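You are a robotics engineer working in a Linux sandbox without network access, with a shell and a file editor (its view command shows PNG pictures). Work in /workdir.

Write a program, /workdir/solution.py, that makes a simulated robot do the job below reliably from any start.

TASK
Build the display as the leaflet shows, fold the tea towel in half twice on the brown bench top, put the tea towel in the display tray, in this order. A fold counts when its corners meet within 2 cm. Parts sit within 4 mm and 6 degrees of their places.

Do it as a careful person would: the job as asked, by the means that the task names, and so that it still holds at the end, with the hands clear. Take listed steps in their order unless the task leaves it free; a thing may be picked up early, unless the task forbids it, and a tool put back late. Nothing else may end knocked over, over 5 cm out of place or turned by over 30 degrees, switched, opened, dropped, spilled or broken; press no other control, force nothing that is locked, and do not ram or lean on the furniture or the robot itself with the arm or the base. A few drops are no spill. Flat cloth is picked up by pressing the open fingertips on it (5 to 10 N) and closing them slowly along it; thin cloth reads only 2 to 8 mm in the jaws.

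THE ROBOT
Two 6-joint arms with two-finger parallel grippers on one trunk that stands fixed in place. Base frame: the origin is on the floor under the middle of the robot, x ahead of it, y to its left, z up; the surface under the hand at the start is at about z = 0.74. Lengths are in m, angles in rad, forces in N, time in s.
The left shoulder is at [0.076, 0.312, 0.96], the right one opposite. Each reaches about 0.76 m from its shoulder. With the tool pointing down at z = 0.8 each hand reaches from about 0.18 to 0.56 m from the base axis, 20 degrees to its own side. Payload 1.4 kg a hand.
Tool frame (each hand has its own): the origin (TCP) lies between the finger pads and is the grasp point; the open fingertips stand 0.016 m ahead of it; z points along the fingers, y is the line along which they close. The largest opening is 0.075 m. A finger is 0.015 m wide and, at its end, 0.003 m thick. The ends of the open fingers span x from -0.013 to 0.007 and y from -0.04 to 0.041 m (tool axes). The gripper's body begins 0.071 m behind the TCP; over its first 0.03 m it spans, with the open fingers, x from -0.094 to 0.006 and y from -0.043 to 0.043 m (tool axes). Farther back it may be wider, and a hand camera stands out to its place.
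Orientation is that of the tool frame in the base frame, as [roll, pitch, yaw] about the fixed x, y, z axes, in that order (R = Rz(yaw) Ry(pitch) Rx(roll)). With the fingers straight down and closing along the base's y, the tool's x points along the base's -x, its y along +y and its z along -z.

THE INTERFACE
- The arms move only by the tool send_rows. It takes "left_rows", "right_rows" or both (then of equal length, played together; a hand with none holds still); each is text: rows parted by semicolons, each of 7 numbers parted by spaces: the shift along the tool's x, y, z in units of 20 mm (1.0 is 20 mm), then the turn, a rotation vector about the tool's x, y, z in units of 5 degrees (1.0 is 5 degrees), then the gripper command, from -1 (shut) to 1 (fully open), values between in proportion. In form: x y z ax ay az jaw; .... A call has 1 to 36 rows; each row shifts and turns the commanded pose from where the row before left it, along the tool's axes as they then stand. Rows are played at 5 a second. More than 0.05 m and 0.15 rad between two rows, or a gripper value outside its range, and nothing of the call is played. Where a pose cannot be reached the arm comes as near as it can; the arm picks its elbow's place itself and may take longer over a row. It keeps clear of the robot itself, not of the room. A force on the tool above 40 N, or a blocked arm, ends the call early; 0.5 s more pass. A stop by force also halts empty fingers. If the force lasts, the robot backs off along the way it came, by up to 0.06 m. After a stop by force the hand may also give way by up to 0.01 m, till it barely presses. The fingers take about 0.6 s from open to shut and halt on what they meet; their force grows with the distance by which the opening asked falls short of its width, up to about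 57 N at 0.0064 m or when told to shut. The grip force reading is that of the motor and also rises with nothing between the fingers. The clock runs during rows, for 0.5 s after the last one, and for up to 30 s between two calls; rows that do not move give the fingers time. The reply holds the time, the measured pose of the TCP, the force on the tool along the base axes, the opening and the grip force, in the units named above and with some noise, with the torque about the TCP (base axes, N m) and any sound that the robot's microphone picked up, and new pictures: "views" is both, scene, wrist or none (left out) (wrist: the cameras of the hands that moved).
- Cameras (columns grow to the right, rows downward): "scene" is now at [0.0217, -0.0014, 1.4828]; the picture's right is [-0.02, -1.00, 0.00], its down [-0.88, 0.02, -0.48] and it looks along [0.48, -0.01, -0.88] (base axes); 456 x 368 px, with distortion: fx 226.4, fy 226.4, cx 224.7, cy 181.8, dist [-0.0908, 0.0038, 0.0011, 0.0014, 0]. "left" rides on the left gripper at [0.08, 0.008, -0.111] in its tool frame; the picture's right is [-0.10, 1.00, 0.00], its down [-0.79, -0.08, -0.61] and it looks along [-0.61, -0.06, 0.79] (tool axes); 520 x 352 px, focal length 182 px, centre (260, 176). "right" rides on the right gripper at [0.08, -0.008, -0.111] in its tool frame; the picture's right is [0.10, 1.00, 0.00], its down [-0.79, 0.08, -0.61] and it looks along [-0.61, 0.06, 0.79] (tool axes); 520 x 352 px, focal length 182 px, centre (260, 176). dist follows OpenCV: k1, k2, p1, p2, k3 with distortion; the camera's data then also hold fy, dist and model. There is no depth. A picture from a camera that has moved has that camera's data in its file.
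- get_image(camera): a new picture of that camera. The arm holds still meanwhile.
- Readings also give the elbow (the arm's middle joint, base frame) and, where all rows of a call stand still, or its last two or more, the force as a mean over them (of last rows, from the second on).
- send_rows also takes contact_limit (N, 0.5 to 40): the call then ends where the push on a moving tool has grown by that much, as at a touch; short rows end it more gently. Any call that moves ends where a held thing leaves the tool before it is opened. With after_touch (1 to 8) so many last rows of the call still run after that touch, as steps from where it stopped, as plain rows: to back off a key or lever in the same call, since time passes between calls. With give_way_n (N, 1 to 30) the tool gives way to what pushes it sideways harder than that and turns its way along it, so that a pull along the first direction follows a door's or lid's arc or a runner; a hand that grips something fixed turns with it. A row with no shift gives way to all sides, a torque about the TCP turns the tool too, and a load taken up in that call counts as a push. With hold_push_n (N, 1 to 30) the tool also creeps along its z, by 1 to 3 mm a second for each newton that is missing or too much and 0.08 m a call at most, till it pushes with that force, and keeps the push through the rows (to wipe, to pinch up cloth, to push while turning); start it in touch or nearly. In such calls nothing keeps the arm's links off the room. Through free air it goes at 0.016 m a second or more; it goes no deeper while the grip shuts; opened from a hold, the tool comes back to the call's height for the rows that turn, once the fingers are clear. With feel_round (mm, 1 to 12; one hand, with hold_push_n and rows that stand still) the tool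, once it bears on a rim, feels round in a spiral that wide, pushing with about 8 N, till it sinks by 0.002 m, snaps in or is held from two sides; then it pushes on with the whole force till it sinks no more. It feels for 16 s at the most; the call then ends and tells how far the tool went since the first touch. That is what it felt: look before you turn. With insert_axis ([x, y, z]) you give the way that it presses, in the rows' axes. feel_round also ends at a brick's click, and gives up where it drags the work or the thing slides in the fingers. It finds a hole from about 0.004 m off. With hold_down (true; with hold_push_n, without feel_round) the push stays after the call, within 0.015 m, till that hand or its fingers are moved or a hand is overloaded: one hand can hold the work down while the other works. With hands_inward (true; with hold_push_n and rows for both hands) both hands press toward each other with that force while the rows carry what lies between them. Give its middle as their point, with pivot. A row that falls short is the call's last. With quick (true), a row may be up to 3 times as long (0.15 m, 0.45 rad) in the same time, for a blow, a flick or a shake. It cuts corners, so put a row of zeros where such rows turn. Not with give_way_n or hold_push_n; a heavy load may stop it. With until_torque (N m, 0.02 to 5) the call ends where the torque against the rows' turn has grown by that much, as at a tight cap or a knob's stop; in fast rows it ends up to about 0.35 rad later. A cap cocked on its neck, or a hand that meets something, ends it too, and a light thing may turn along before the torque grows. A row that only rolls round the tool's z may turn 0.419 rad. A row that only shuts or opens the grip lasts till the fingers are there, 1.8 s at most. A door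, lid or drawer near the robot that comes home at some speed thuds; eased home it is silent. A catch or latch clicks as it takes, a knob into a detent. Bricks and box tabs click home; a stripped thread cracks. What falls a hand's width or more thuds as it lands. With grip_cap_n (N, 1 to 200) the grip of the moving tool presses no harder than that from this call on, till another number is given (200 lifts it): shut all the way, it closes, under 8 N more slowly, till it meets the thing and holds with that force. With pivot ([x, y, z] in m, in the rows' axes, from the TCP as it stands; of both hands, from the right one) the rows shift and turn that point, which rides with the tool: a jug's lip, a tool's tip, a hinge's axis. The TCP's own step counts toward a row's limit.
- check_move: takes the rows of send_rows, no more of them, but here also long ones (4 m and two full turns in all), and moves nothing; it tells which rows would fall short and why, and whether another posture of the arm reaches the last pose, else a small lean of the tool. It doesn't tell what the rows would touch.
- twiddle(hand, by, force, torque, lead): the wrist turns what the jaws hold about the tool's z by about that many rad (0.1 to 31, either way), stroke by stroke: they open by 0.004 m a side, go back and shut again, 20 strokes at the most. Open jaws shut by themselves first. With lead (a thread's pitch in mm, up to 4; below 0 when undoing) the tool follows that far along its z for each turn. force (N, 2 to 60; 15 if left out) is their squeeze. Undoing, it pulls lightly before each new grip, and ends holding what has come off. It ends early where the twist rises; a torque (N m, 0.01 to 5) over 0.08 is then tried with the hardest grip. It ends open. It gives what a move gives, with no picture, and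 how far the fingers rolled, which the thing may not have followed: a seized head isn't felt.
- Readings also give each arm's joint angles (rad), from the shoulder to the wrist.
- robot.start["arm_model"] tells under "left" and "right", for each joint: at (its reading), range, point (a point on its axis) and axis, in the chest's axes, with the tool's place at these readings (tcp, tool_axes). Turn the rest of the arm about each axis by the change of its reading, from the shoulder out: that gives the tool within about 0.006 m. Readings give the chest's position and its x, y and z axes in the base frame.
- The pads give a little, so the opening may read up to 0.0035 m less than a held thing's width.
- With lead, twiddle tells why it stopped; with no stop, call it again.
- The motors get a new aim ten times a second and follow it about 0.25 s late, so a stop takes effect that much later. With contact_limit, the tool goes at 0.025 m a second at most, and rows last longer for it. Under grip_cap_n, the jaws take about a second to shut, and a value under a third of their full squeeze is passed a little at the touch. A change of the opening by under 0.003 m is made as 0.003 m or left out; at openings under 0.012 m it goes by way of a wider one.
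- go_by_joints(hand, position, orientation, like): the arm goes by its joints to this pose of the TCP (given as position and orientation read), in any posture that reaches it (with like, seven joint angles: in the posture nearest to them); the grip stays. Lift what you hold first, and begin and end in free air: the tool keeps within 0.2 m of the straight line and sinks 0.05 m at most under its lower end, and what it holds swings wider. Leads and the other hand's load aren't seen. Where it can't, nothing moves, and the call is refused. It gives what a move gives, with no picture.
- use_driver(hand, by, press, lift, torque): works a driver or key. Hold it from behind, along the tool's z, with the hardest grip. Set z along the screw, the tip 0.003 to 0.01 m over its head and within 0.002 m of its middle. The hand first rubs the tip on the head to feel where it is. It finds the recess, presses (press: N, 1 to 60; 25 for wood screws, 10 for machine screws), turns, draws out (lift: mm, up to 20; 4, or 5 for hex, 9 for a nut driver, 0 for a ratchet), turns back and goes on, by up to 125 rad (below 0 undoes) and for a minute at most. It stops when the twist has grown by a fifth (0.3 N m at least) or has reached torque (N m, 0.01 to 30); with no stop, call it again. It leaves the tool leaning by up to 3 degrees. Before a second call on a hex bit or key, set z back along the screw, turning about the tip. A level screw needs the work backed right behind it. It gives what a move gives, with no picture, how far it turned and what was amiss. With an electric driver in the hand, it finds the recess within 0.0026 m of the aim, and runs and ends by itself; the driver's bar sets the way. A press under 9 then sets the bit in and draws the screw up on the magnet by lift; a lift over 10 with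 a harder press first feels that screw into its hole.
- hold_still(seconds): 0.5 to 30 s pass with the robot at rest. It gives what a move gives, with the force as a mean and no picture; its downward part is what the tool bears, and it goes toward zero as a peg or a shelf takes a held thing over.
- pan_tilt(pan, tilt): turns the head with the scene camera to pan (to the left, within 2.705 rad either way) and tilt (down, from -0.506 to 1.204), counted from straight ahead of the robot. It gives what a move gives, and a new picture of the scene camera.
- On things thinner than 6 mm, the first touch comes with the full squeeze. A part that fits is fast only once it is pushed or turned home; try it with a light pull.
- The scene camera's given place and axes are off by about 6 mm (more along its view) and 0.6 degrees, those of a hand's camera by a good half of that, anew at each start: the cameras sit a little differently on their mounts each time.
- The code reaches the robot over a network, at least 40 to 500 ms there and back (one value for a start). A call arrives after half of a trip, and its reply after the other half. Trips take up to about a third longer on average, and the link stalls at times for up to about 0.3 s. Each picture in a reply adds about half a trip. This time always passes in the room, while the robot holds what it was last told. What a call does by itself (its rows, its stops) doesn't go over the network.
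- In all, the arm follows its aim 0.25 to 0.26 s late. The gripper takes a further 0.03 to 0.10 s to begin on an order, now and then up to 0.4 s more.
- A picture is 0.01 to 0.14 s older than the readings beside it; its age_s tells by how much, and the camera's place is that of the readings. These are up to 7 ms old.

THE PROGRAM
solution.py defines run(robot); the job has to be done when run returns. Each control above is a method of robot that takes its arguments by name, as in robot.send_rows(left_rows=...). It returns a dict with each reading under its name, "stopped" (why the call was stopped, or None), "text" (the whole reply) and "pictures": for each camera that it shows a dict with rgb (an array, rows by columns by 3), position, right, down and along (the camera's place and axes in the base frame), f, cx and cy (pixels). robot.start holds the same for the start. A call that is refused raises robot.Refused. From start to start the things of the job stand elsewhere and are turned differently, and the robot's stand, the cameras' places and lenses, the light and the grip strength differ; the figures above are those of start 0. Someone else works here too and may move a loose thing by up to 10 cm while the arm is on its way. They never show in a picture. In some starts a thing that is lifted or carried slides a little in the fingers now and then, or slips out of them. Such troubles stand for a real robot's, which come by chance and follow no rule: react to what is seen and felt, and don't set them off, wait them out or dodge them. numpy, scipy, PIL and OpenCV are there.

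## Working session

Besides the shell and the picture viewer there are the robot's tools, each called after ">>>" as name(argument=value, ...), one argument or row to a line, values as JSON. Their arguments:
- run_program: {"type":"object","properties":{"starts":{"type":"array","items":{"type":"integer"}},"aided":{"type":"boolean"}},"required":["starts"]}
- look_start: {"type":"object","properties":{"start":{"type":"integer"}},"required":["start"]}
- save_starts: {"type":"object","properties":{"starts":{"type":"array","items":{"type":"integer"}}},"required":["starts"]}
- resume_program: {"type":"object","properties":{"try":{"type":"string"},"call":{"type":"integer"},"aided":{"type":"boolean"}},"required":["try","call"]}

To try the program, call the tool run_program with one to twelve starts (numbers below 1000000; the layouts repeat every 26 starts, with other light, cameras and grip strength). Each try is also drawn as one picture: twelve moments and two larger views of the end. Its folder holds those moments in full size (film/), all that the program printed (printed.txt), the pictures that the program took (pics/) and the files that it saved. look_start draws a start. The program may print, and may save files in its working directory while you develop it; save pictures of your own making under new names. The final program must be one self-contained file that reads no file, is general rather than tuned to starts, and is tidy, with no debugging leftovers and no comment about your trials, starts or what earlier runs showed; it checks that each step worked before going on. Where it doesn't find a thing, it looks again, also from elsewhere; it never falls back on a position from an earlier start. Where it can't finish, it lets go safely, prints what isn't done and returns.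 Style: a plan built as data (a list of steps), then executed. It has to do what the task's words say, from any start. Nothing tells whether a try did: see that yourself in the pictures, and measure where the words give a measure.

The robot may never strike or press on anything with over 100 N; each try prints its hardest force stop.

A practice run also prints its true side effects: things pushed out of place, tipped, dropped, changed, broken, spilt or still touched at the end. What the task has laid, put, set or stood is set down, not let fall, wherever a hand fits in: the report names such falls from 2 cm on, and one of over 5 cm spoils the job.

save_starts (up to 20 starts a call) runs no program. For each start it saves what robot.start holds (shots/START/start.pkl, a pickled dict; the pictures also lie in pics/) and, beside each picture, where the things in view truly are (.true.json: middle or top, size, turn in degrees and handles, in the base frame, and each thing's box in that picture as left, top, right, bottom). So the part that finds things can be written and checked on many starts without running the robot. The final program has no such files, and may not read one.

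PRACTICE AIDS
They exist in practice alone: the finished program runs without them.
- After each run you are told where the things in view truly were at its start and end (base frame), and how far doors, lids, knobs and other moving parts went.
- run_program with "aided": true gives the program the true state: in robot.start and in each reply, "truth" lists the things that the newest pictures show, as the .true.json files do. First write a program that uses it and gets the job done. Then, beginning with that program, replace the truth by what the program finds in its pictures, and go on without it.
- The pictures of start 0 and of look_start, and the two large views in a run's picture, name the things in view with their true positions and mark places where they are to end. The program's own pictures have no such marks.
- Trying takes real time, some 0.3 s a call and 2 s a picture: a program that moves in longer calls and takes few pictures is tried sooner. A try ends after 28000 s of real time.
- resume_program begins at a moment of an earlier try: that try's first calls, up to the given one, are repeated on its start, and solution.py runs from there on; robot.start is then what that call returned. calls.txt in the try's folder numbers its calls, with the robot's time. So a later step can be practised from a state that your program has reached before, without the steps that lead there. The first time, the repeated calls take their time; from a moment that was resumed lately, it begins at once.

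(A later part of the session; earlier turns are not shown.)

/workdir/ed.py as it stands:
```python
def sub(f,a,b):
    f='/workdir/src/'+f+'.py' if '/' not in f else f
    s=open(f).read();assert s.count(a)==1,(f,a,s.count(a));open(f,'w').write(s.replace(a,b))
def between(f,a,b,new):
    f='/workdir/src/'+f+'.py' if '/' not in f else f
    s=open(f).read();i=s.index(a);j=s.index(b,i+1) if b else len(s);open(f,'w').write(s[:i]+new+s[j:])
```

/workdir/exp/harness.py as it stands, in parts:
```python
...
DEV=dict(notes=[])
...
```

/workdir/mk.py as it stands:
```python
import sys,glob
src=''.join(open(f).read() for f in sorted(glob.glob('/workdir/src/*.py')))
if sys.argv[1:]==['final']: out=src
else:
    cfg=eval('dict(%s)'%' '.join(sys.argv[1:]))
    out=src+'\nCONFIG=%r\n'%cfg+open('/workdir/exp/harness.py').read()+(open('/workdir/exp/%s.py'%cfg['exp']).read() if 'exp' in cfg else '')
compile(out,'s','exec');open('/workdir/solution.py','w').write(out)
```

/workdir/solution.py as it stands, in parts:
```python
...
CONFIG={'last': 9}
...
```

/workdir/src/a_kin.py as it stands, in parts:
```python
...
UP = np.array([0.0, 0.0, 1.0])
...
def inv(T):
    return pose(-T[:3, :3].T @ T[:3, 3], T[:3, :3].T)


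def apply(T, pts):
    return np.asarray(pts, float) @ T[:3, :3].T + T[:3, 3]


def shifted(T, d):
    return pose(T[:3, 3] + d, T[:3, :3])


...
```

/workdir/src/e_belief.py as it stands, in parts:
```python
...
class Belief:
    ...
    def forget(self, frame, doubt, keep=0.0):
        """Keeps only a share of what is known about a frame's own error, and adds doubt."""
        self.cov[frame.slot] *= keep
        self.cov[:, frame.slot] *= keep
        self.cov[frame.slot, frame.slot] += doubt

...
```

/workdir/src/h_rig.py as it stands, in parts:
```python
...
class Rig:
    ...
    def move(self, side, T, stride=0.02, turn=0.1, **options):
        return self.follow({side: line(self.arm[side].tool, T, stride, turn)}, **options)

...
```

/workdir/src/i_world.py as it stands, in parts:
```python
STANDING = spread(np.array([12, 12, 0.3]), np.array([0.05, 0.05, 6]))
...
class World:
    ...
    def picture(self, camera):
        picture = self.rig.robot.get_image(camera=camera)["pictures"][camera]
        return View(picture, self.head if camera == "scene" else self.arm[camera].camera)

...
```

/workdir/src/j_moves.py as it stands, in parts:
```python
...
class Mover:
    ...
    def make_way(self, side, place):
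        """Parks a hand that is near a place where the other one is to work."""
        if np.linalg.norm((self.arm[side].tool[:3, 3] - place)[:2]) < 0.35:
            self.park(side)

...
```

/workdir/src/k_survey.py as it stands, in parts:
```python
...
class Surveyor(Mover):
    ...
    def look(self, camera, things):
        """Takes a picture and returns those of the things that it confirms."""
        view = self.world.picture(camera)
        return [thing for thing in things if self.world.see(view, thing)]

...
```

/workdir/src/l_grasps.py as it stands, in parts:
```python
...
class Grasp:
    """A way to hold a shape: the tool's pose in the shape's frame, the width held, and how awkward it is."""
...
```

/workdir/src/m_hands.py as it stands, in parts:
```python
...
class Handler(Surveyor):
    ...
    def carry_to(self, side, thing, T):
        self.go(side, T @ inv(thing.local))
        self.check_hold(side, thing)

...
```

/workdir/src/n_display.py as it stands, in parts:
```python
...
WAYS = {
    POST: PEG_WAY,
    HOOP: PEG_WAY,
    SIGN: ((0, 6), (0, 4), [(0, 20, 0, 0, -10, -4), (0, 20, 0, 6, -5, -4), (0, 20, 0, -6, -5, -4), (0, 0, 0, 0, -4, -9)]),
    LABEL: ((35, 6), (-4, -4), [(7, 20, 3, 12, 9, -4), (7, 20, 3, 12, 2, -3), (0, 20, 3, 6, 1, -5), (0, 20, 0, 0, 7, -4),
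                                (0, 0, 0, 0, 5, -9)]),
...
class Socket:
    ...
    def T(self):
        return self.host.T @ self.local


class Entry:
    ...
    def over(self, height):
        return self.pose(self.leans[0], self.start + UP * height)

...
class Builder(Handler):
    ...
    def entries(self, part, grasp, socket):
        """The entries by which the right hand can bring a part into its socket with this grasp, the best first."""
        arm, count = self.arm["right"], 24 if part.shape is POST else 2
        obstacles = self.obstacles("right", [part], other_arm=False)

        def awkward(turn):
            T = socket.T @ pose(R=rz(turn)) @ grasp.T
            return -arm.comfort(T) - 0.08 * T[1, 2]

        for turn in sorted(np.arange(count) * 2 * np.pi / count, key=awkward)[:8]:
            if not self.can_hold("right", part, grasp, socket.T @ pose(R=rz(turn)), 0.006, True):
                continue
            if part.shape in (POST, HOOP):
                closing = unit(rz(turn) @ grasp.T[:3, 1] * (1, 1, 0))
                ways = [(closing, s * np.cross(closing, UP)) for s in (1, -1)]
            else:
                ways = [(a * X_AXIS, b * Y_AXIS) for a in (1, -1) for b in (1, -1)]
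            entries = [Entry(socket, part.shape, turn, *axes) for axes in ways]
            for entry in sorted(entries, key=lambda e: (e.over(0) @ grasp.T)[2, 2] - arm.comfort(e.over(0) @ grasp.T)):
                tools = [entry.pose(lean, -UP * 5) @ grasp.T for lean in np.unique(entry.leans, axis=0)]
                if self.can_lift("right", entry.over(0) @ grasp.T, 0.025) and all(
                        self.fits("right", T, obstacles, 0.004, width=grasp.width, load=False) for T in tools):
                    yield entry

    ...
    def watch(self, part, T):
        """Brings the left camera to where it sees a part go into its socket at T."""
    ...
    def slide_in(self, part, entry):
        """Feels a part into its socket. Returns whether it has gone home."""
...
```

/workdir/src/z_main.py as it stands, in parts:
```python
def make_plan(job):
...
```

>>> run_program(
  starts=[0,3,9,12],
  aided=true,
)

```text
start 0: the program ran to its end; ended at 440 s after 221 calls; force stops 0; side effects: td post1 is still touched; picture: runs/024_start0/film.png
truly, at the start (base frame, m): display tray middle [0.516, -0.34, 0.754], turned -53.0 degrees; sign post middle [0.56, 0.523, 0.799], turned 166.0 degrees; sign post middle [0.549, 0.48, 0.799], turned 166.0 degrees; dark green sign middle [0.363, 0.565, 0.765], turned 139.0 degrees; cream label block middle [0.317, 0.4, 0.763], turned -12.0 degrees; little woven hoop middle [0.534, 0.417, 0.788], turned -104.0 degrees; tea towel middle [0.445, 0.11, 0.741], its own corners [[0.279, -0.123, 0.741], [0.596, -0.127, 0.745], [0.604, 0.335, 0.741], [0.287, 0.338, 0.741]], 100% lying open; brown bench top top [0.63, 0.1, 0.74], turned -90.0 degrees; display tray top [0.506, -0.348, 0.745], turned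 -53.0 degrees; post block middle [0.546, 0.465, 0.751], turned -104.0 degrees
truly, at the end (base frame, m): display tray middle [0.362, -0.325, 0.767], turned -2.0 degrees; sign post middle [0.432, -0.177, 0.807], turned 95.0 degrees; sign post middle [0.316, -0.188, 0.835], turned -74.0 degrees; dark green sign middle [0.363, 0.565, 0.765], turned 139.0 degrees; cream label block middle [0.368, -0.176, 0.79], turned -1.0 degrees; little woven hoop middle [0.532, 0.416, 0.788], turned -102.0 degrees; tea towel middle [0.445, 0.11, 0.741], its own corners [[0.279, -0.123, 0.741], [0.596, -0.127, 0.745], [0.604, 0.335, 0.741], [0.287, 0.338, 0.741]], 100% lying open; brown bench top top [0.63, 0.1, 0.74], turned -90.0 degrees; display tray top [0.36, -0.337, 0.758], turned -2.0 degrees; post block middle [0.543, 0.465, 0.751], turned -102.0 degrees
 27 58s drag_tray
 44 83s pick left label
 55 100s set_down left label
 66 122s pick right label
 81 152s insert label
   95 True -5,-4,-2.7 -0,-1,-2.7 4,-2,-3.8 5,-1,-3.5 3,-0,-3.6 3,2,-13.0 3,2,-14.8
 101 186s pick left first post
 113 211s hand_over first post
 130 247s insert first post
   148 True -1,-4,-1.8 1,-0,-2.0 4,-1,-4.2 4,-0,-4.0 3,-0,-6.6 1,1,-17.6 2,2,-22.6 2,2,-23.2
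 154 292s pick left second post
 167 319s hand_over second post
 185 358s insert second post
   202 False -1,-4,-4.7 0,2,-6.9 3,6,-7.2 3,8,-7.7 2,12,-9.1 2,22,-7.6 2,25,-9.1
 203 399s insert second post
   220 False -2,-4,-2.0 -1,7,-4.2 -0,8,-7.3 -4,11,-7.5 -4,15,-9.2 -5,22,-4.3 -4,23,-5.2
221 Trouble('no way to get the second post to its place') < fit:1691 < carry_out:1782 < run:1866
calls 221 sim 440s real 462s

start 3: the program ran to its end; ended at 568 s after 321 calls; force stops 1, the hardest at 40 N; side effects: td hoop is still touched; picture: runs/024_start3/film.png
truly, at the start (base frame, m): display tray middle [0.502, -0.433, 0.754], turned 29.0 degrees; sign post middle [0.595, 0.437, 0.799], turned -177.0 degrees; sign post middle [0.598, 0.393, 0.799], turned -177.0 degrees; dark green sign middle [0.327, 0.401, 0.765], turned -114.0 degrees; cream label block middle [0.436, 0.314, 0.763], turned -56.0 degrees; little woven hoop middle [0.602, 0.328, 0.788], turned -87.0 degrees; tea towel middle [0.375, 0.009, 0.741], its own corners [[0.199, -0.216, 0.741], [0.515, -0.234, 0.745], [0.544, 0.226, 0.741], [0.227, 0.244, 0.741]], 100% lying open; brown bench top top [0.58, 0.0, 0.74], turned -90.0 degrees; display tray top [0.508, -0.443, 0.745], turned 29.0 degrees; post block middle [0.599, 0.378, 0.751], turned -87.0 degrees; display leaflet middle [0.688, 0.004, 0.873], turned -96.0 degrees
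truly, at the end (base frame, m): display tray middle [0.356, -0.45, 0.754], turned -2.0 degrees; sign post middle [0.422, -0.303, 0.801], turned 100.0 degrees; sign post middle [0.302, -0.299, 0.801], turned 99.0 degrees; dark green sign middle [0.362, -0.301, 0.861], turned 178.0 degrees; cream label block middle [0.362, -0.3, 0.777], turned -2.0 degrees; little woven hoop middle [0.594, 0.319, 0.817], turned -63.0 degrees; tea towel middle [0.375, 0.009, 0.741], its own corners [[0.199, -0.216, 0.741], [0.515, -0.234, 0.745], [0.544, 0.226, 0.741], [0.228, 0.244, 0.741]], 100% lying open; brown bench top top [0.58, 0.0, 0.74], turned -90.0 degrees; display tray top [0.355, -0.462, 0.745], turned -2.0 degrees; post block middle [0.593, 0.374, 0.751], turned -89.0 degrees; display leaflet middle [0.688, 0.004, 0.873], turned -96.0 degrees
 27 57s drag_tray
 42 79s pick left label
 56 99s set_down left label
 65 113s pick right label
 76 138s set_down right label
 84 147s pick right label
 96 162s insert label
   113 True -4,-4,-0.1 -0,-0,-0.8 -0,-1,-0.8 1,-1,-1.2 0,-0,-2.5 0,-0,-8.3 -1,-1,-13.3 -1,-1,-13.6
  [114] stopped: stopped in row 2 (right hand): the force on the tool passed its limit at 40 N (the readings are from after the stop); the commanded pose is now the me
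 119 198s pick left first post
 134 226s hand_over first post
 151 260s insert first post
   166 True 2,-5,-3.8 3,-1,-4.6 5,-0,-5.7 4,-1,-5.4 4,-0,-6.8 4,1,-16.4 4,1,-21.4 4,3,-21.8
 172 290s pick left second post
 187 318s hand_over second post
 202 347s insert second post
   218 False -1,-4,-6.7 0,4,-10.9 4,7,-12.6 3,7,-12.3 3,8,-13.8 4,14,-12.9 3,14,-14.8
 219 377s insert second post
   239 True -0,-4,-4.6 1,2,-6.7 4,6,-7.5 4,6,-6.9 4,6,-8.1 5,8,-14.2 5,9,-19.8 4,11,-21.1
 245 420s pick left sign
 260 446s set_down left sign
 270 466s pick right sign
 284 494s insert sign
   300 True 1,2,-2.2 3,-4,-3.1 6,-5,-5.5 3,-6,-3.6 3,-5,-10.9 -2,-3,-19.8 -4,-3,-18.5
 306 530s pick left hoop
  [320] stopped: stopped in row 7 (left hand): the held thing left the tool; the commanded pose is now the measured one
321 Trouble('the hoop has left the fingers') < check_hold:1457 < pick:1452 < g:1824 < fit:1695 < carry_out:1782 < run:1866
calls 321 sim 568s real 682s

start 9: the program ran to its end; ended at 495 s after 236 calls; force stops 0; side effects: td post1 is still touched; picture: runs/024_start9/film.png
truly, at the start (base frame, m): display tray middle [0.337, -0.321, 0.754], turned -95.0 degrees; sign post middle [0.419, 0.512, 0.799], turned -150.0 degrees; sign post middle [0.441, 0.473, 0.799], turned -150.0 degrees; dark green sign middle [0.247, 0.535, 0.765], turned 173.0 degrees; cream label block middle [0.482, 0.305, 0.763], turned 180.0 degrees; little woven hoop middle [0.473, 0.416, 0.788], turned -60.0 degrees; tea towel middle [0.345, 0.06, 0.741], its own corners [[0.179, -0.173, 0.741], [0.496, -0.177, 0.745], [0.504, 0.285, 0.741], [0.187, 0.288, 0.741]], 100% lying open; brown bench top top [0.53, 0.05, 0.74], turned -90.0 degrees; display tray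 top [0.325, -0.32, 0.745], turned -95.0 degrees; post block middle [0.448, 0.46, 0.751], turned -60.0 degrees
truly, at the end (base frame, m): display tray middle [0.35, -0.376, 0.754], turned -5.0 degrees; sign post middle [0.424, -0.231, 0.801], turned 85.0 degrees; sign post middle [0.329, -0.21, 0.836], turned -91.0 degrees; dark green sign middle [0.247, 0.535, 0.765], turned 173.0 degrees; cream label block middle [0.365, -0.226, 0.777], turned 175.0 degrees; little woven hoop middle [0.473, 0.416, 0.788], turned -61.0 degrees; tea towel middle [0.345, 0.06, 0.741], its own corners [[0.181, -0.172, 0.741], [0.496, -0.177, 0.745], [0.504, 0.285, 0.741], [0.187, 0.288, 0.741]], 100% lying open; brown bench top top [0.53, 0.05, 0.74], turned -90.0 degrees; display tray top [0.349, -0.387, 0.745], turned -5.0 degrees; post block middle [0.449, 0.46, 0.751], turned -61.0 degrees
 25 57s drag_tray
 39 82s pick left label
 53 105s set_down left label
 63 121s pick right label
 77 151s insert label
   93 False -4,-4,-1.9 -0,-1,-2.1 0,-0,-2.0 -0,-1,-0.5 -2,-0,1.1 -2,-0,0.2 -2,-1,-0.7
 94 187s insert label
   110 True -5,-5,-2.5 -1,-2,-3.2 0,-3,-3.4 3,-3,-2.6 2,-3,-3.6 1,-2,-11.2 2,-3,-14.4 3,-3,-14.6
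 116 229s pick left first post
 129 255s hand_over first post
 147 294s insert first post
   164 True 1,-4,-3.5 2,-1,-5.7 2,-1,-5.7 2,-1,-4.9 2,-1,-6.5 -0,1,-15.8 1,0,-21.1 0,3,-21.7
 170 340s pick left second post
 182 365s hand_over second post
 200 405s insert second post
   217 False 0,-3,-5.1 1,5,-7.2 5,9,-7.5 5,10,-7.6 5,15,-9.6 5,25,-6.4 5,29,-8.6 6,32,-9.3
 218 452s insert second post
   235 False -1,-4,-5.2 -2,2,-6.8 -2,4,-8.5 -10,4,-11.5 -12,5,-13.9 -23,4,2.6 -27,2,4.9
236 Trouble('no way to get the second post to its place') < fit:1691 < carry_out:1782 < run:1866
calls 236 sim 495s real 568s

start 12: the program ran to its end; ended at 814 s after 394 calls; force stops 0; side effects: none; picture: runs/024_start12/film.png
truly, at the start (base frame, m): display tray middle [0.426, -0.482, 0.754], turned 85.0 degrees; sign post middle [0.509, 0.353, 0.799], turned 156.0 degrees; sign post middle [0.49, 0.312, 0.799], turned 156.0 degrees; dark green sign middle [0.321, 0.248, 0.765], turned -9.0 degrees; cream label block middle [0.272, 0.389, 0.763], turned 69.0 degrees; little woven hoop middle [0.464, 0.252, 0.788], turned -114.0 degrees; tea towel middle [0.395, -0.04, 0.741], its own corners [[0.229, -0.273, 0.741], [0.546, -0.277, 0.745], [0.554, 0.185, 0.741], [0.237, 0.188, 0.741]], 100% lying open; brown bench top top [0.58, -0.05, 0.74], turned -90.0 degrees; display tray top [0.438, -0.483, 0.745], turned 85.0 degrees; post block middle [0.484, 0.298, 0.751], turned -114.0 degrees
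truly, at the end (base frame, m): display tray middle [0.37, -0.478, 0.754], turned 2.0 degrees; sign post middle [0.378, -0.293, 0.746], turned 90.0 degrees; sign post middle [0.304, -0.33, 0.801], turned 101.0 degrees; dark green sign middle [0.339, -0.38, 0.767], turned 3.0 degrees; cream label block middle [0.365, -0.328, 0.777], turned 2.0 degrees; tea towel middle [0.395, -0.04, 0.741], its own corners [[0.229, -0.273, 0.741], [0.546, -0.277, 0.745], [0.554, 0.185, 0.741], [0.237, 0.188, 0.741]], 100% lying open; brown bench top top [0.58, -0.05, 0.74], turned -90.0 degrees; display tray top [0.37, -0.49, 0.745], turned 2.0 degrees
 25 59s drag_tray
 41 87s pick left label
 53 109s set_down left label
 63 127s pick right label
 77 156s insert label
   92 True -5,-4,-3.0 -1,0,-4.7 -1,-0,-4.9 -0,-1,-4.5 -2,1,-5.1 -3,1,-11.3 -2,1,-12.8
 98 195s pick left first post
 110 223s hand_over first post
 129 262s insert first post
   144 False 1,-4,-3.0 3,3,-2.3 7,6,-3.6 3,11,-5.7 4,12,-8.4 4,16,-4.8 4,16,-5.5
 145 296s insert first post
   163 False 2,-1,-2.6 2,9,-3.8 4,11,-4.8 1,13,-7.2 2,13,-8.8 2,17,-5.8 2,16,-7.3
 164 338s insert first post
   179 True 0,-4,-6.9 -3,-1,-10.6 -4,-1,-10.4 -10,-1,-13.4 -11,-2,-15.2 -13,0,-25.6 -15,3,-25.7
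 185 369s pick left second post
 198 397s hand_over second post
 218 441s insert second post
   236 True -1,-3,-3.4 -0,1,-5.9 0,-0,-6.8 -1,0,-8.3 -0,1,-9.8 0,7,-17.8 -0,9,-24.1 -1,17,-24.5
 242 483s pick left sign
 256 510s set_down left sign
 266 526s pick right sign
 278 556s insert sign
   294 True -1,2,-3.5 0,-6,-4.6 7,-8,-5.9 3,-9,-5.7 1,-8,-14.8 -2,-7,-21.8 -1,-6,-26.1 3,-6,-28.7 4,-7,-29.2
 300 598s pick left hoop
 315 635s hand_over hoop
 330 672s insert hoop
   345 False 0,-3,-3.9 0,4,-8.7 6,7,-12.5 2,11,-12.9 3,13,-14.4 3,21,-12.5 2,27,-13.9
 346 708s insert hoop
   367 False -2,-6,-0.3 -3,1,1.5 1,2,1.3 -7,6,-0.4 -11,8,0.4 -15,5,1.7 -19,0,-1.5 -25,-5,-4.6 -32,-7,-8.8 -37,-9,-13.8
 368 758s insert hoop
   389 True 0,-3,-6.1 0,6,-10.9 8,10,-15.2 2,14,-18.2 3,18,-23.1 3,21,-35.8 4,20,-50.4 4,18,-65.2 5,17,-79.9 4,26,-78.6
calls 394 sim 810s real 975s
```

```bash
cd /workdir && python3 - <<'E'
from ed import *
sub('n_display',"ways = [(closing, s * np.cross(closing, UP)) for s in (1, -1)]","ways = [(np.cross(closing, UP), s * closing) for s in (1, -1)]")
E
cat > exp/ins4.py <<'E'
def experiment(job):
    _,_,part,socket=make_plan(job)[DEV['step']];arm=job.arm['right'];w=job.world
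    things=[t for t in w.things if w.tray in (t,t.parent)]+[part]
    if 'way' in CONFIG: WAYS[part.shape]=CONFIG['way']
    job.make_way('left',socket.T[:3,3]);job.care=0.5
    for k,off in enumerate(CONFIG['offs']):
        e=list(islice(job.entries(part,Grasp(inv(part.local),arm.width),socket),2))[k*2//len(CONFIG['offs'])]
        job.carry_to('right',part,e.over(20))
        if k%(len(CONFIG['offs'])//2)==0: job.watch(part,e.seat);print(e.axes[:2].ravel())
        job.look('left',things);job.look('right',things)
        print(off,'grip',(apply(part.local,part.shape.middle)*1000).round(0),'%.0f'%np.degrees(np.arctan2(part.local[0,2],-part.local[2,2])),end='')
        e.start=e.start+off;job.slide_in(part,e);w.picture('left');w.belief.forget(w.tray,STANDING/3,1.0);w.belief.forget(part,part.play/3,1.0)
        job.rig.move('right',shifted(arm.tool,UP*0.04),0.004,free=False)
E
python3 mk.py "resume=('024_start9',200),exp='ins4',offs=[(0,0,0),(2,0,0),(-2,0,0),(0,2,0),(0,0,0),(2,0,0),(-2,0,0),(0,-2,0)],way=((0,6),(0,-4),[(0,20,0,0,9,-4),(0,20,0,0,5,-6),(0,0,0,0,3,-8)])"; python3 ov.py 024_start3 3 2 309-313:150,90,370,270 L1:150,90,370,270; python3 ov.py 024_start3 306-330
```

```text
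306 s post block False q0.31 s0.47 n62|q0.31 s0.46 n58 u15 ; hoop False q0.00 s0.02 n40|q0.00 s0.02 n40 u15 
310 l post block True q0.99 s1.48 n107 u6 [-2  7  0] yaw -1 tilt 0/0; hoop True q0.56 s1.06 n53|q0.58 s1.07 n53 u22 [-3  6  0] yaw 2 tilt 1/0
312 l post block True q0.97 s1.41 n70 u6 [-2  6 -1] yaw -1 tilt 0/0; hoop False q0.42 s1.05 n51|q0.45 s1.05 n51 u6 [-3  6  0] yaw 2 tilt 1/0
```

>>> resume_program(
  try="024_start9",
  call=200,
  aided=true,
)

```text
start 9: the program ran to its end; ended at 613 s after 116 calls; force stops 0; side effects: td post1 is still touched; picture: runs/025_start9/film.png
truly, at the start (base frame, m): display tray middle [0.337, -0.321, 0.754], turned -95.0 degrees; sign post middle [0.419, 0.512, 0.799], turned -150.0 degrees; sign post middle [0.441, 0.473, 0.799], turned -150.0 degrees; dark green sign middle [0.247, 0.535, 0.765], turned 173.0 degrees; cream label block middle [0.482, 0.305, 0.763], turned 180.0 degrees; little woven hoop middle [0.473, 0.416, 0.788], turned -60.0 degrees; tea towel middle [0.345, 0.06, 0.741], its own corners [[0.179, -0.173, 0.741], [0.496, -0.177, 0.745], [0.504, 0.285, 0.741], [0.187, 0.288, 0.741]], 100% lying open; brown bench top top [0.53, 0.05, 0.74], turned -90.0 degrees; display tray top [0.325, -0.32, 0.745], turned -95.0 degrees; post block middle [0.448, 0.46, 0.751], turned -60.0 degrees
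truly, at the end (base frame, m): display tray middle [0.341, -0.38, 0.754], turned -7.0 degrees; sign post middle [0.418, -0.237, 0.801], turned 82.0 degrees; sign post middle [0.3, -0.225, 0.841], turned 92.0 degrees; dark green sign middle [0.247, 0.535, 0.765], turned 173.0 degrees; cream label block middle [0.358, -0.23, 0.777], turned 173.0 degrees; little woven hoop middle [0.473, 0.416, 0.788], turned -61.0 degrees; tea towel middle [0.345, 0.06, 0.741], its own corners [[0.179, -0.173, 0.741], [0.496, -0.177, 0.745], [0.504, 0.285, 0.741], [0.187, 0.288, 0.741]], 100% lying open
[ 0.26  -0.966  0.    -0.966 -0.26   0.   ]
(0, 0, 0) grip [0. 0. 9.] 52   216 True -3,-5,-1.1 -3,-2,-4.0 -3,-2,-4.9 -4,-0,-12.0 -4,-0,-20.9 -5,0,-21.2
(2, 0, 0) grip [0. 1. 8.] 52   229 True -1,-6,-0.3 -3,-2,-3.2 -3,-3,-5.6 -3,-1,-11.8 -4,-1,-21.6 -5,-1,-21.9
(-2, 0, 0) grip [1. 1. 9.] 52   242 True -4,-3,-3.9 -3,-2,-5.3 -3,-2,-6.0 -4,0,-12.4 -4,0,-21.7 -7,-0,-22.4
(0, 2, 0) grip [-1.  1. 12.] 50   255 False -4,-1,-0.9 -5,4,-1.4 -6,4,-1.7 -8,5,-2.3 -12,5,-2.6
[ 0.246 -0.969  0.     0.969  0.246 -0.   ]
(0, 0, 0) grip [2. 1. 8.] 51   270 True -1,-3,-3.6 -3,1,-3.8 -4,1,-6.3 -4,2,-15.5 -5,2,-21.5 -7,2,-22.3
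(2, 0, 0) grip [ 4.  1. 10.] 49   284 False 2,-5,-1.1 1,2,-0.6 0,3,-0.7 -4,5,1.3 -7,6,0.1
(-2, 0, 0) grip [3. 1. 7.] 52   299 True -2,-3,-0.4 -2,3,-0.0 -3,3,-0.1 -7,4,-4.2 -8,3,-16.0 -9,2,-21.0 -11,2,-21.5
(0, -2, 0) grip [-1.  1.  9.] 47   314 True 0,2,-10.6 1,4,-10.3 -0,4,-10.9 -0,6,-18.3 -1,4,-26.0 -6,1,-26.3
calls 316 sim 612s real 237s
```

```bash
cd /workdir && python3 ov.py 025 200-330 | sed 's/ True//g;s/second post/P/g;s/; label[^;]*//;s/; first post[^;]*//;s/ yaw -\?[0-9]*//g' | grep -v "l $" | cut -c1-130; python3 ov.py 025 4 2.5 205-207:190,130,330,290 246-247:190,130,330,290 305-307:190,130,330,290 L1:190,130,330,290
```

```text
204 r P q0.97 s1.29 n33 u2 [ 0 -2  2] tilt 21/21
207 l tray q0.77 s0.95 n149 u7 [ 0 -5  1] tilt 0/0; P q0.82 s0.83 n59 u4 [-1 -3  3] tilt 22/21
208 r tray q0.93 s0.93 n75 u12 [-1 -4  1] tilt 0/0; P q0.97 s1.21 n33 u1 [-1 -3  3] tilt 22/21
220 r P q0.62 s1.20 n32|q0.81 s1.12 n35 u1 [-1  0  2] tilt 20/19
221 l tray q0.58 s0.90 n160|q0.58 s0.87 n178 u4 [ -1 -10   1] tilt 0/0; P q0.83 s0.81 n59 u7 [-1 -2  2] tilt 20/19
222 r tray q0.81 s0.98 n68 u1 [-2 -5  1] tilt 0/0; P q0.91 s1.23 n33 u1 [-1 -3  2] tilt 20/19
233 r P q0.76 s1.19 n33 u1 [0 0 1] tilt 20/20
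234 l tray q0.59 s0.85 n181|q0.56 s0.90 n154 u3 [-5 -2  1] tilt 0/0; P q0.79 s0.78 n59 u3 [ 0 -1  3] tilt 21/20
235 r tray q0.81 s1.00 n69 u3 [-2 -4  1] tilt 0/0; P q0.91 s1.20 n33 u15 [ 0 -2  3] tilt 20/20
246 r P q0.64 s1.16 n33|q0.64 s1.10 n33 u3 [-1  1  2] tilt 21/19
247 l tray q0.59 s0.86 n151|q0.54 s0.89 n153 u6 [ -2 -18   1] tilt 0/0; P q0.79 s0.78 n60 u7 [ 0 -1  2] tilt 20/19
248 r first post q0.89 s1.48 n52 u23 [ 3 -8  1] tilt 1/0; P q0.59 s1.09 n32|q0.61 s1.15 n31 u0 [ 0 -2  2] tilt 20/19
259 r P q0.86 s1.29 n37 u4 [-1  2  4] tilt 20/21
261 l tray q0.58 s1.15 n150|q0.58 s1.05 n147 u13 [ 7 -4  1] tilt 0/0; P q0.84 s1.21 n55 u34 [-1 -5  2] tilt 19/21
262 r tray q0.24 s0.68 n89|q0.58 s0.82 n95 u5 [ 1 -2  1] tilt 0/0; P q0.76 s1.15 n35 u2 [-1 -5  2] tilt 19/21
274 r P q0.89 s1.28 n38 u3 [0 2 2] tilt 21/21
275 l tray q0.74 s1.19 n162|q0.78 s1.18 n153 u23 [-9 -4  1] tilt 0/0; P q0.73 s0.88 n55|q0.76 s0.98 n55 u19 [ 0 -1  2] tilt 19/21
276 r tray q0.67 s0.95 n74|q0.68 s1.01 n73 u5 [ 1 -7  1] tilt 0/0; P q0.89 s1.25 n37 u2 [ 0 -1  2] tilt 19/21
288 r P q0.95 s1.36 n37 u0 [-1  1  4] tilt 21/23
289 l tray q0.61 s1.24 n160|q0.72 s1.21 n156 u19 [-7  2  2] tilt 0/0; P q0.83 s1.10 n55 u32 [-1 -3  3] tilt 20/23
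290 r tray q0.45 s0.72 n84|q0.73 s0.98 n80 u7 [ 0 -7  2] tilt 0/0; P q0.77 s1.27 n35 u1 [-1 -3  3] tilt 21/23
303 r P q0.85 s1.11 n33 u4 [ 0 -2  1] tilt 14/14
304 l tray False q0.39 s0.52 n131|q0.30 s0.61 n144 u4 [ 15   0 -26] tilt 0/10; P False q0.43 s0.63 n57|q0.37 s0.64 n52 u4 [ 0 -2  
305 r tray False q0.25 s0.74 n89|q0.35 s0.90 n74 u4 [ 15   0 -25] tilt 0/10; P q0.85 s1.12 n33 u0 [ 1 -3  0] tilt 14/14
```

View /workdir/v/a.png

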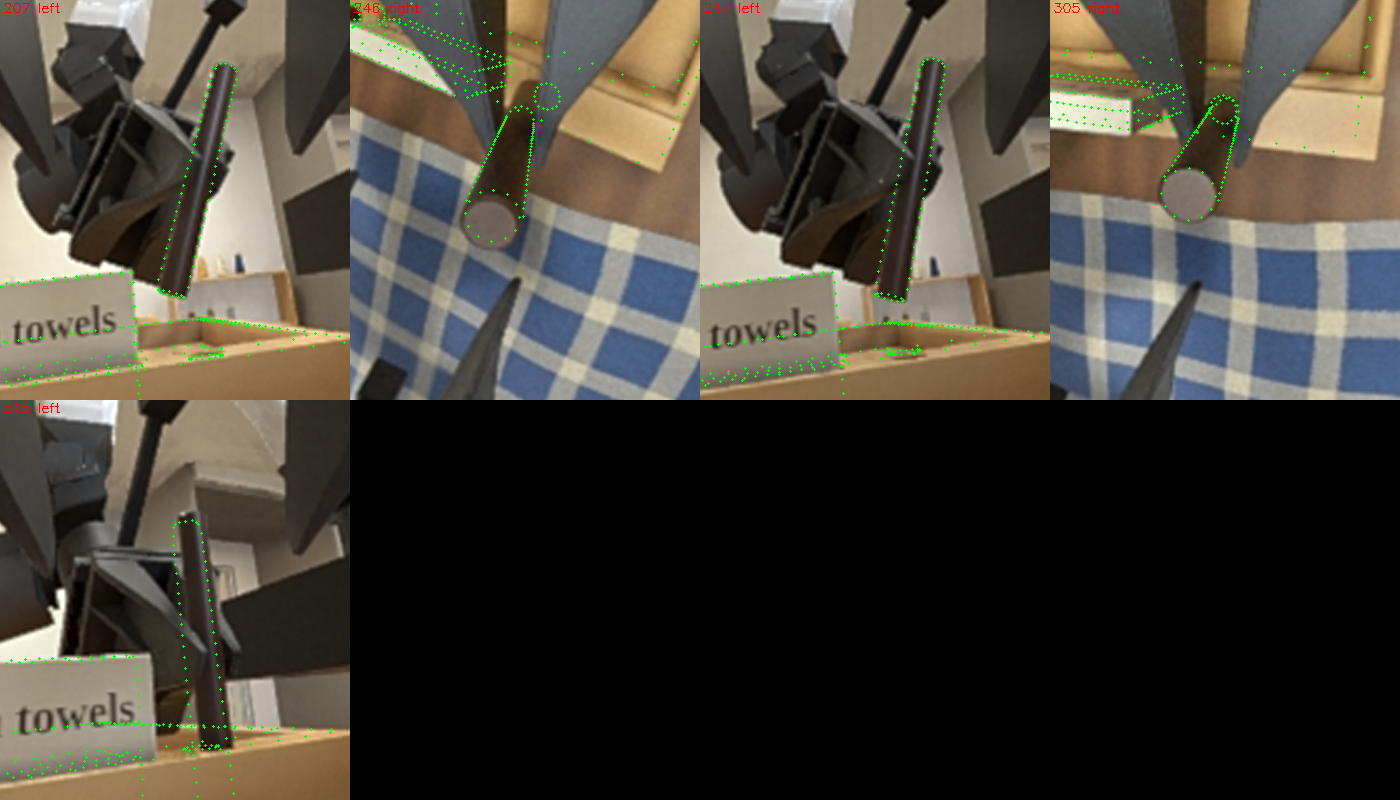

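```bash
cd /workdir && python3 ov.py 024_start3,024_start12 4 3 310-312:200,130,320,260 316-334:200,110,320,240; python3 ov.py 024_start12 300-336 | sed 's/ True//g' | cut -c1-230
```

```text
300 s post block False q0.00 s0.03 n46|q0.14 s0.19 n101 u26 ; hoop False q0.02 s0.12 n42|q0.08 s0.19 n40 u26 
304 l post block q0.97 s1.43 n86 u11 [-1  1  0] yaw 0 tilt 0/0; hoop False q0.55 s0.48 n63|q0.52 s0.50 n63 u11 [-1  1 -1] yaw 1 tilt 0/0
306 l post block q0.98 s1.50 n65 u7 [-1  2  0] yaw 0 tilt 0/0; hoop False q0.50 s0.49 n53|q0.58 s0.53 n53 u7 [-1  1 -1] yaw 1 tilt 0/0
315 l hoop False q0.45 s0.31 n50|q0.54 s0.49 n32 u7 [-1  2  0] yaw -0 tilt 1/1
318 l hoop q0.31 s0.58 n49|q0.57 s0.61 n42 u5 [-1 -2  3] yaw -9 tilt 39/30
320 r hoop q0.73 s0.79 n63|q0.85 s0.85 n61 u15 [ 1 -1  2] yaw -9 tilt 38/30
322 r hoop q0.61 s0.79 n64|q0.73 s0.81 n65 u2 [ 2 -1  1] yaw -8 tilt 38/30
330 r hoop q0.54 s0.75 n46|q0.65 s0.78 n43 u6 [2 0 0] yaw -9 tilt 39/30
332 r hoop q0.53 s0.66 n47|q0.65 s0.73 n51 u3 [ 9 -1  3] yaw 1 tilt 25/13
335 l sign q0.80 s1.42 n118 u24 [2 0 8] yaw -0 tilt 12/11; hoop q0.88 s1.25 n48 u5 [ 2 -2  6] yaw -0 tilt 13/13
336 r tray q0.93 s0.85 n45 u1 [ 3 -2  0] yaw 0 tilt 0/0; sign q0.71 s1.02 n70|q0.67 s1.01 n70 u27 [ 2 -1  6] yaw 1 tilt 13/11; hoop q0.69 s0.72 n45|q0.83 s0.81 n47 u2 [ 4 -1  4] yaw 0 tilt 13/13
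```

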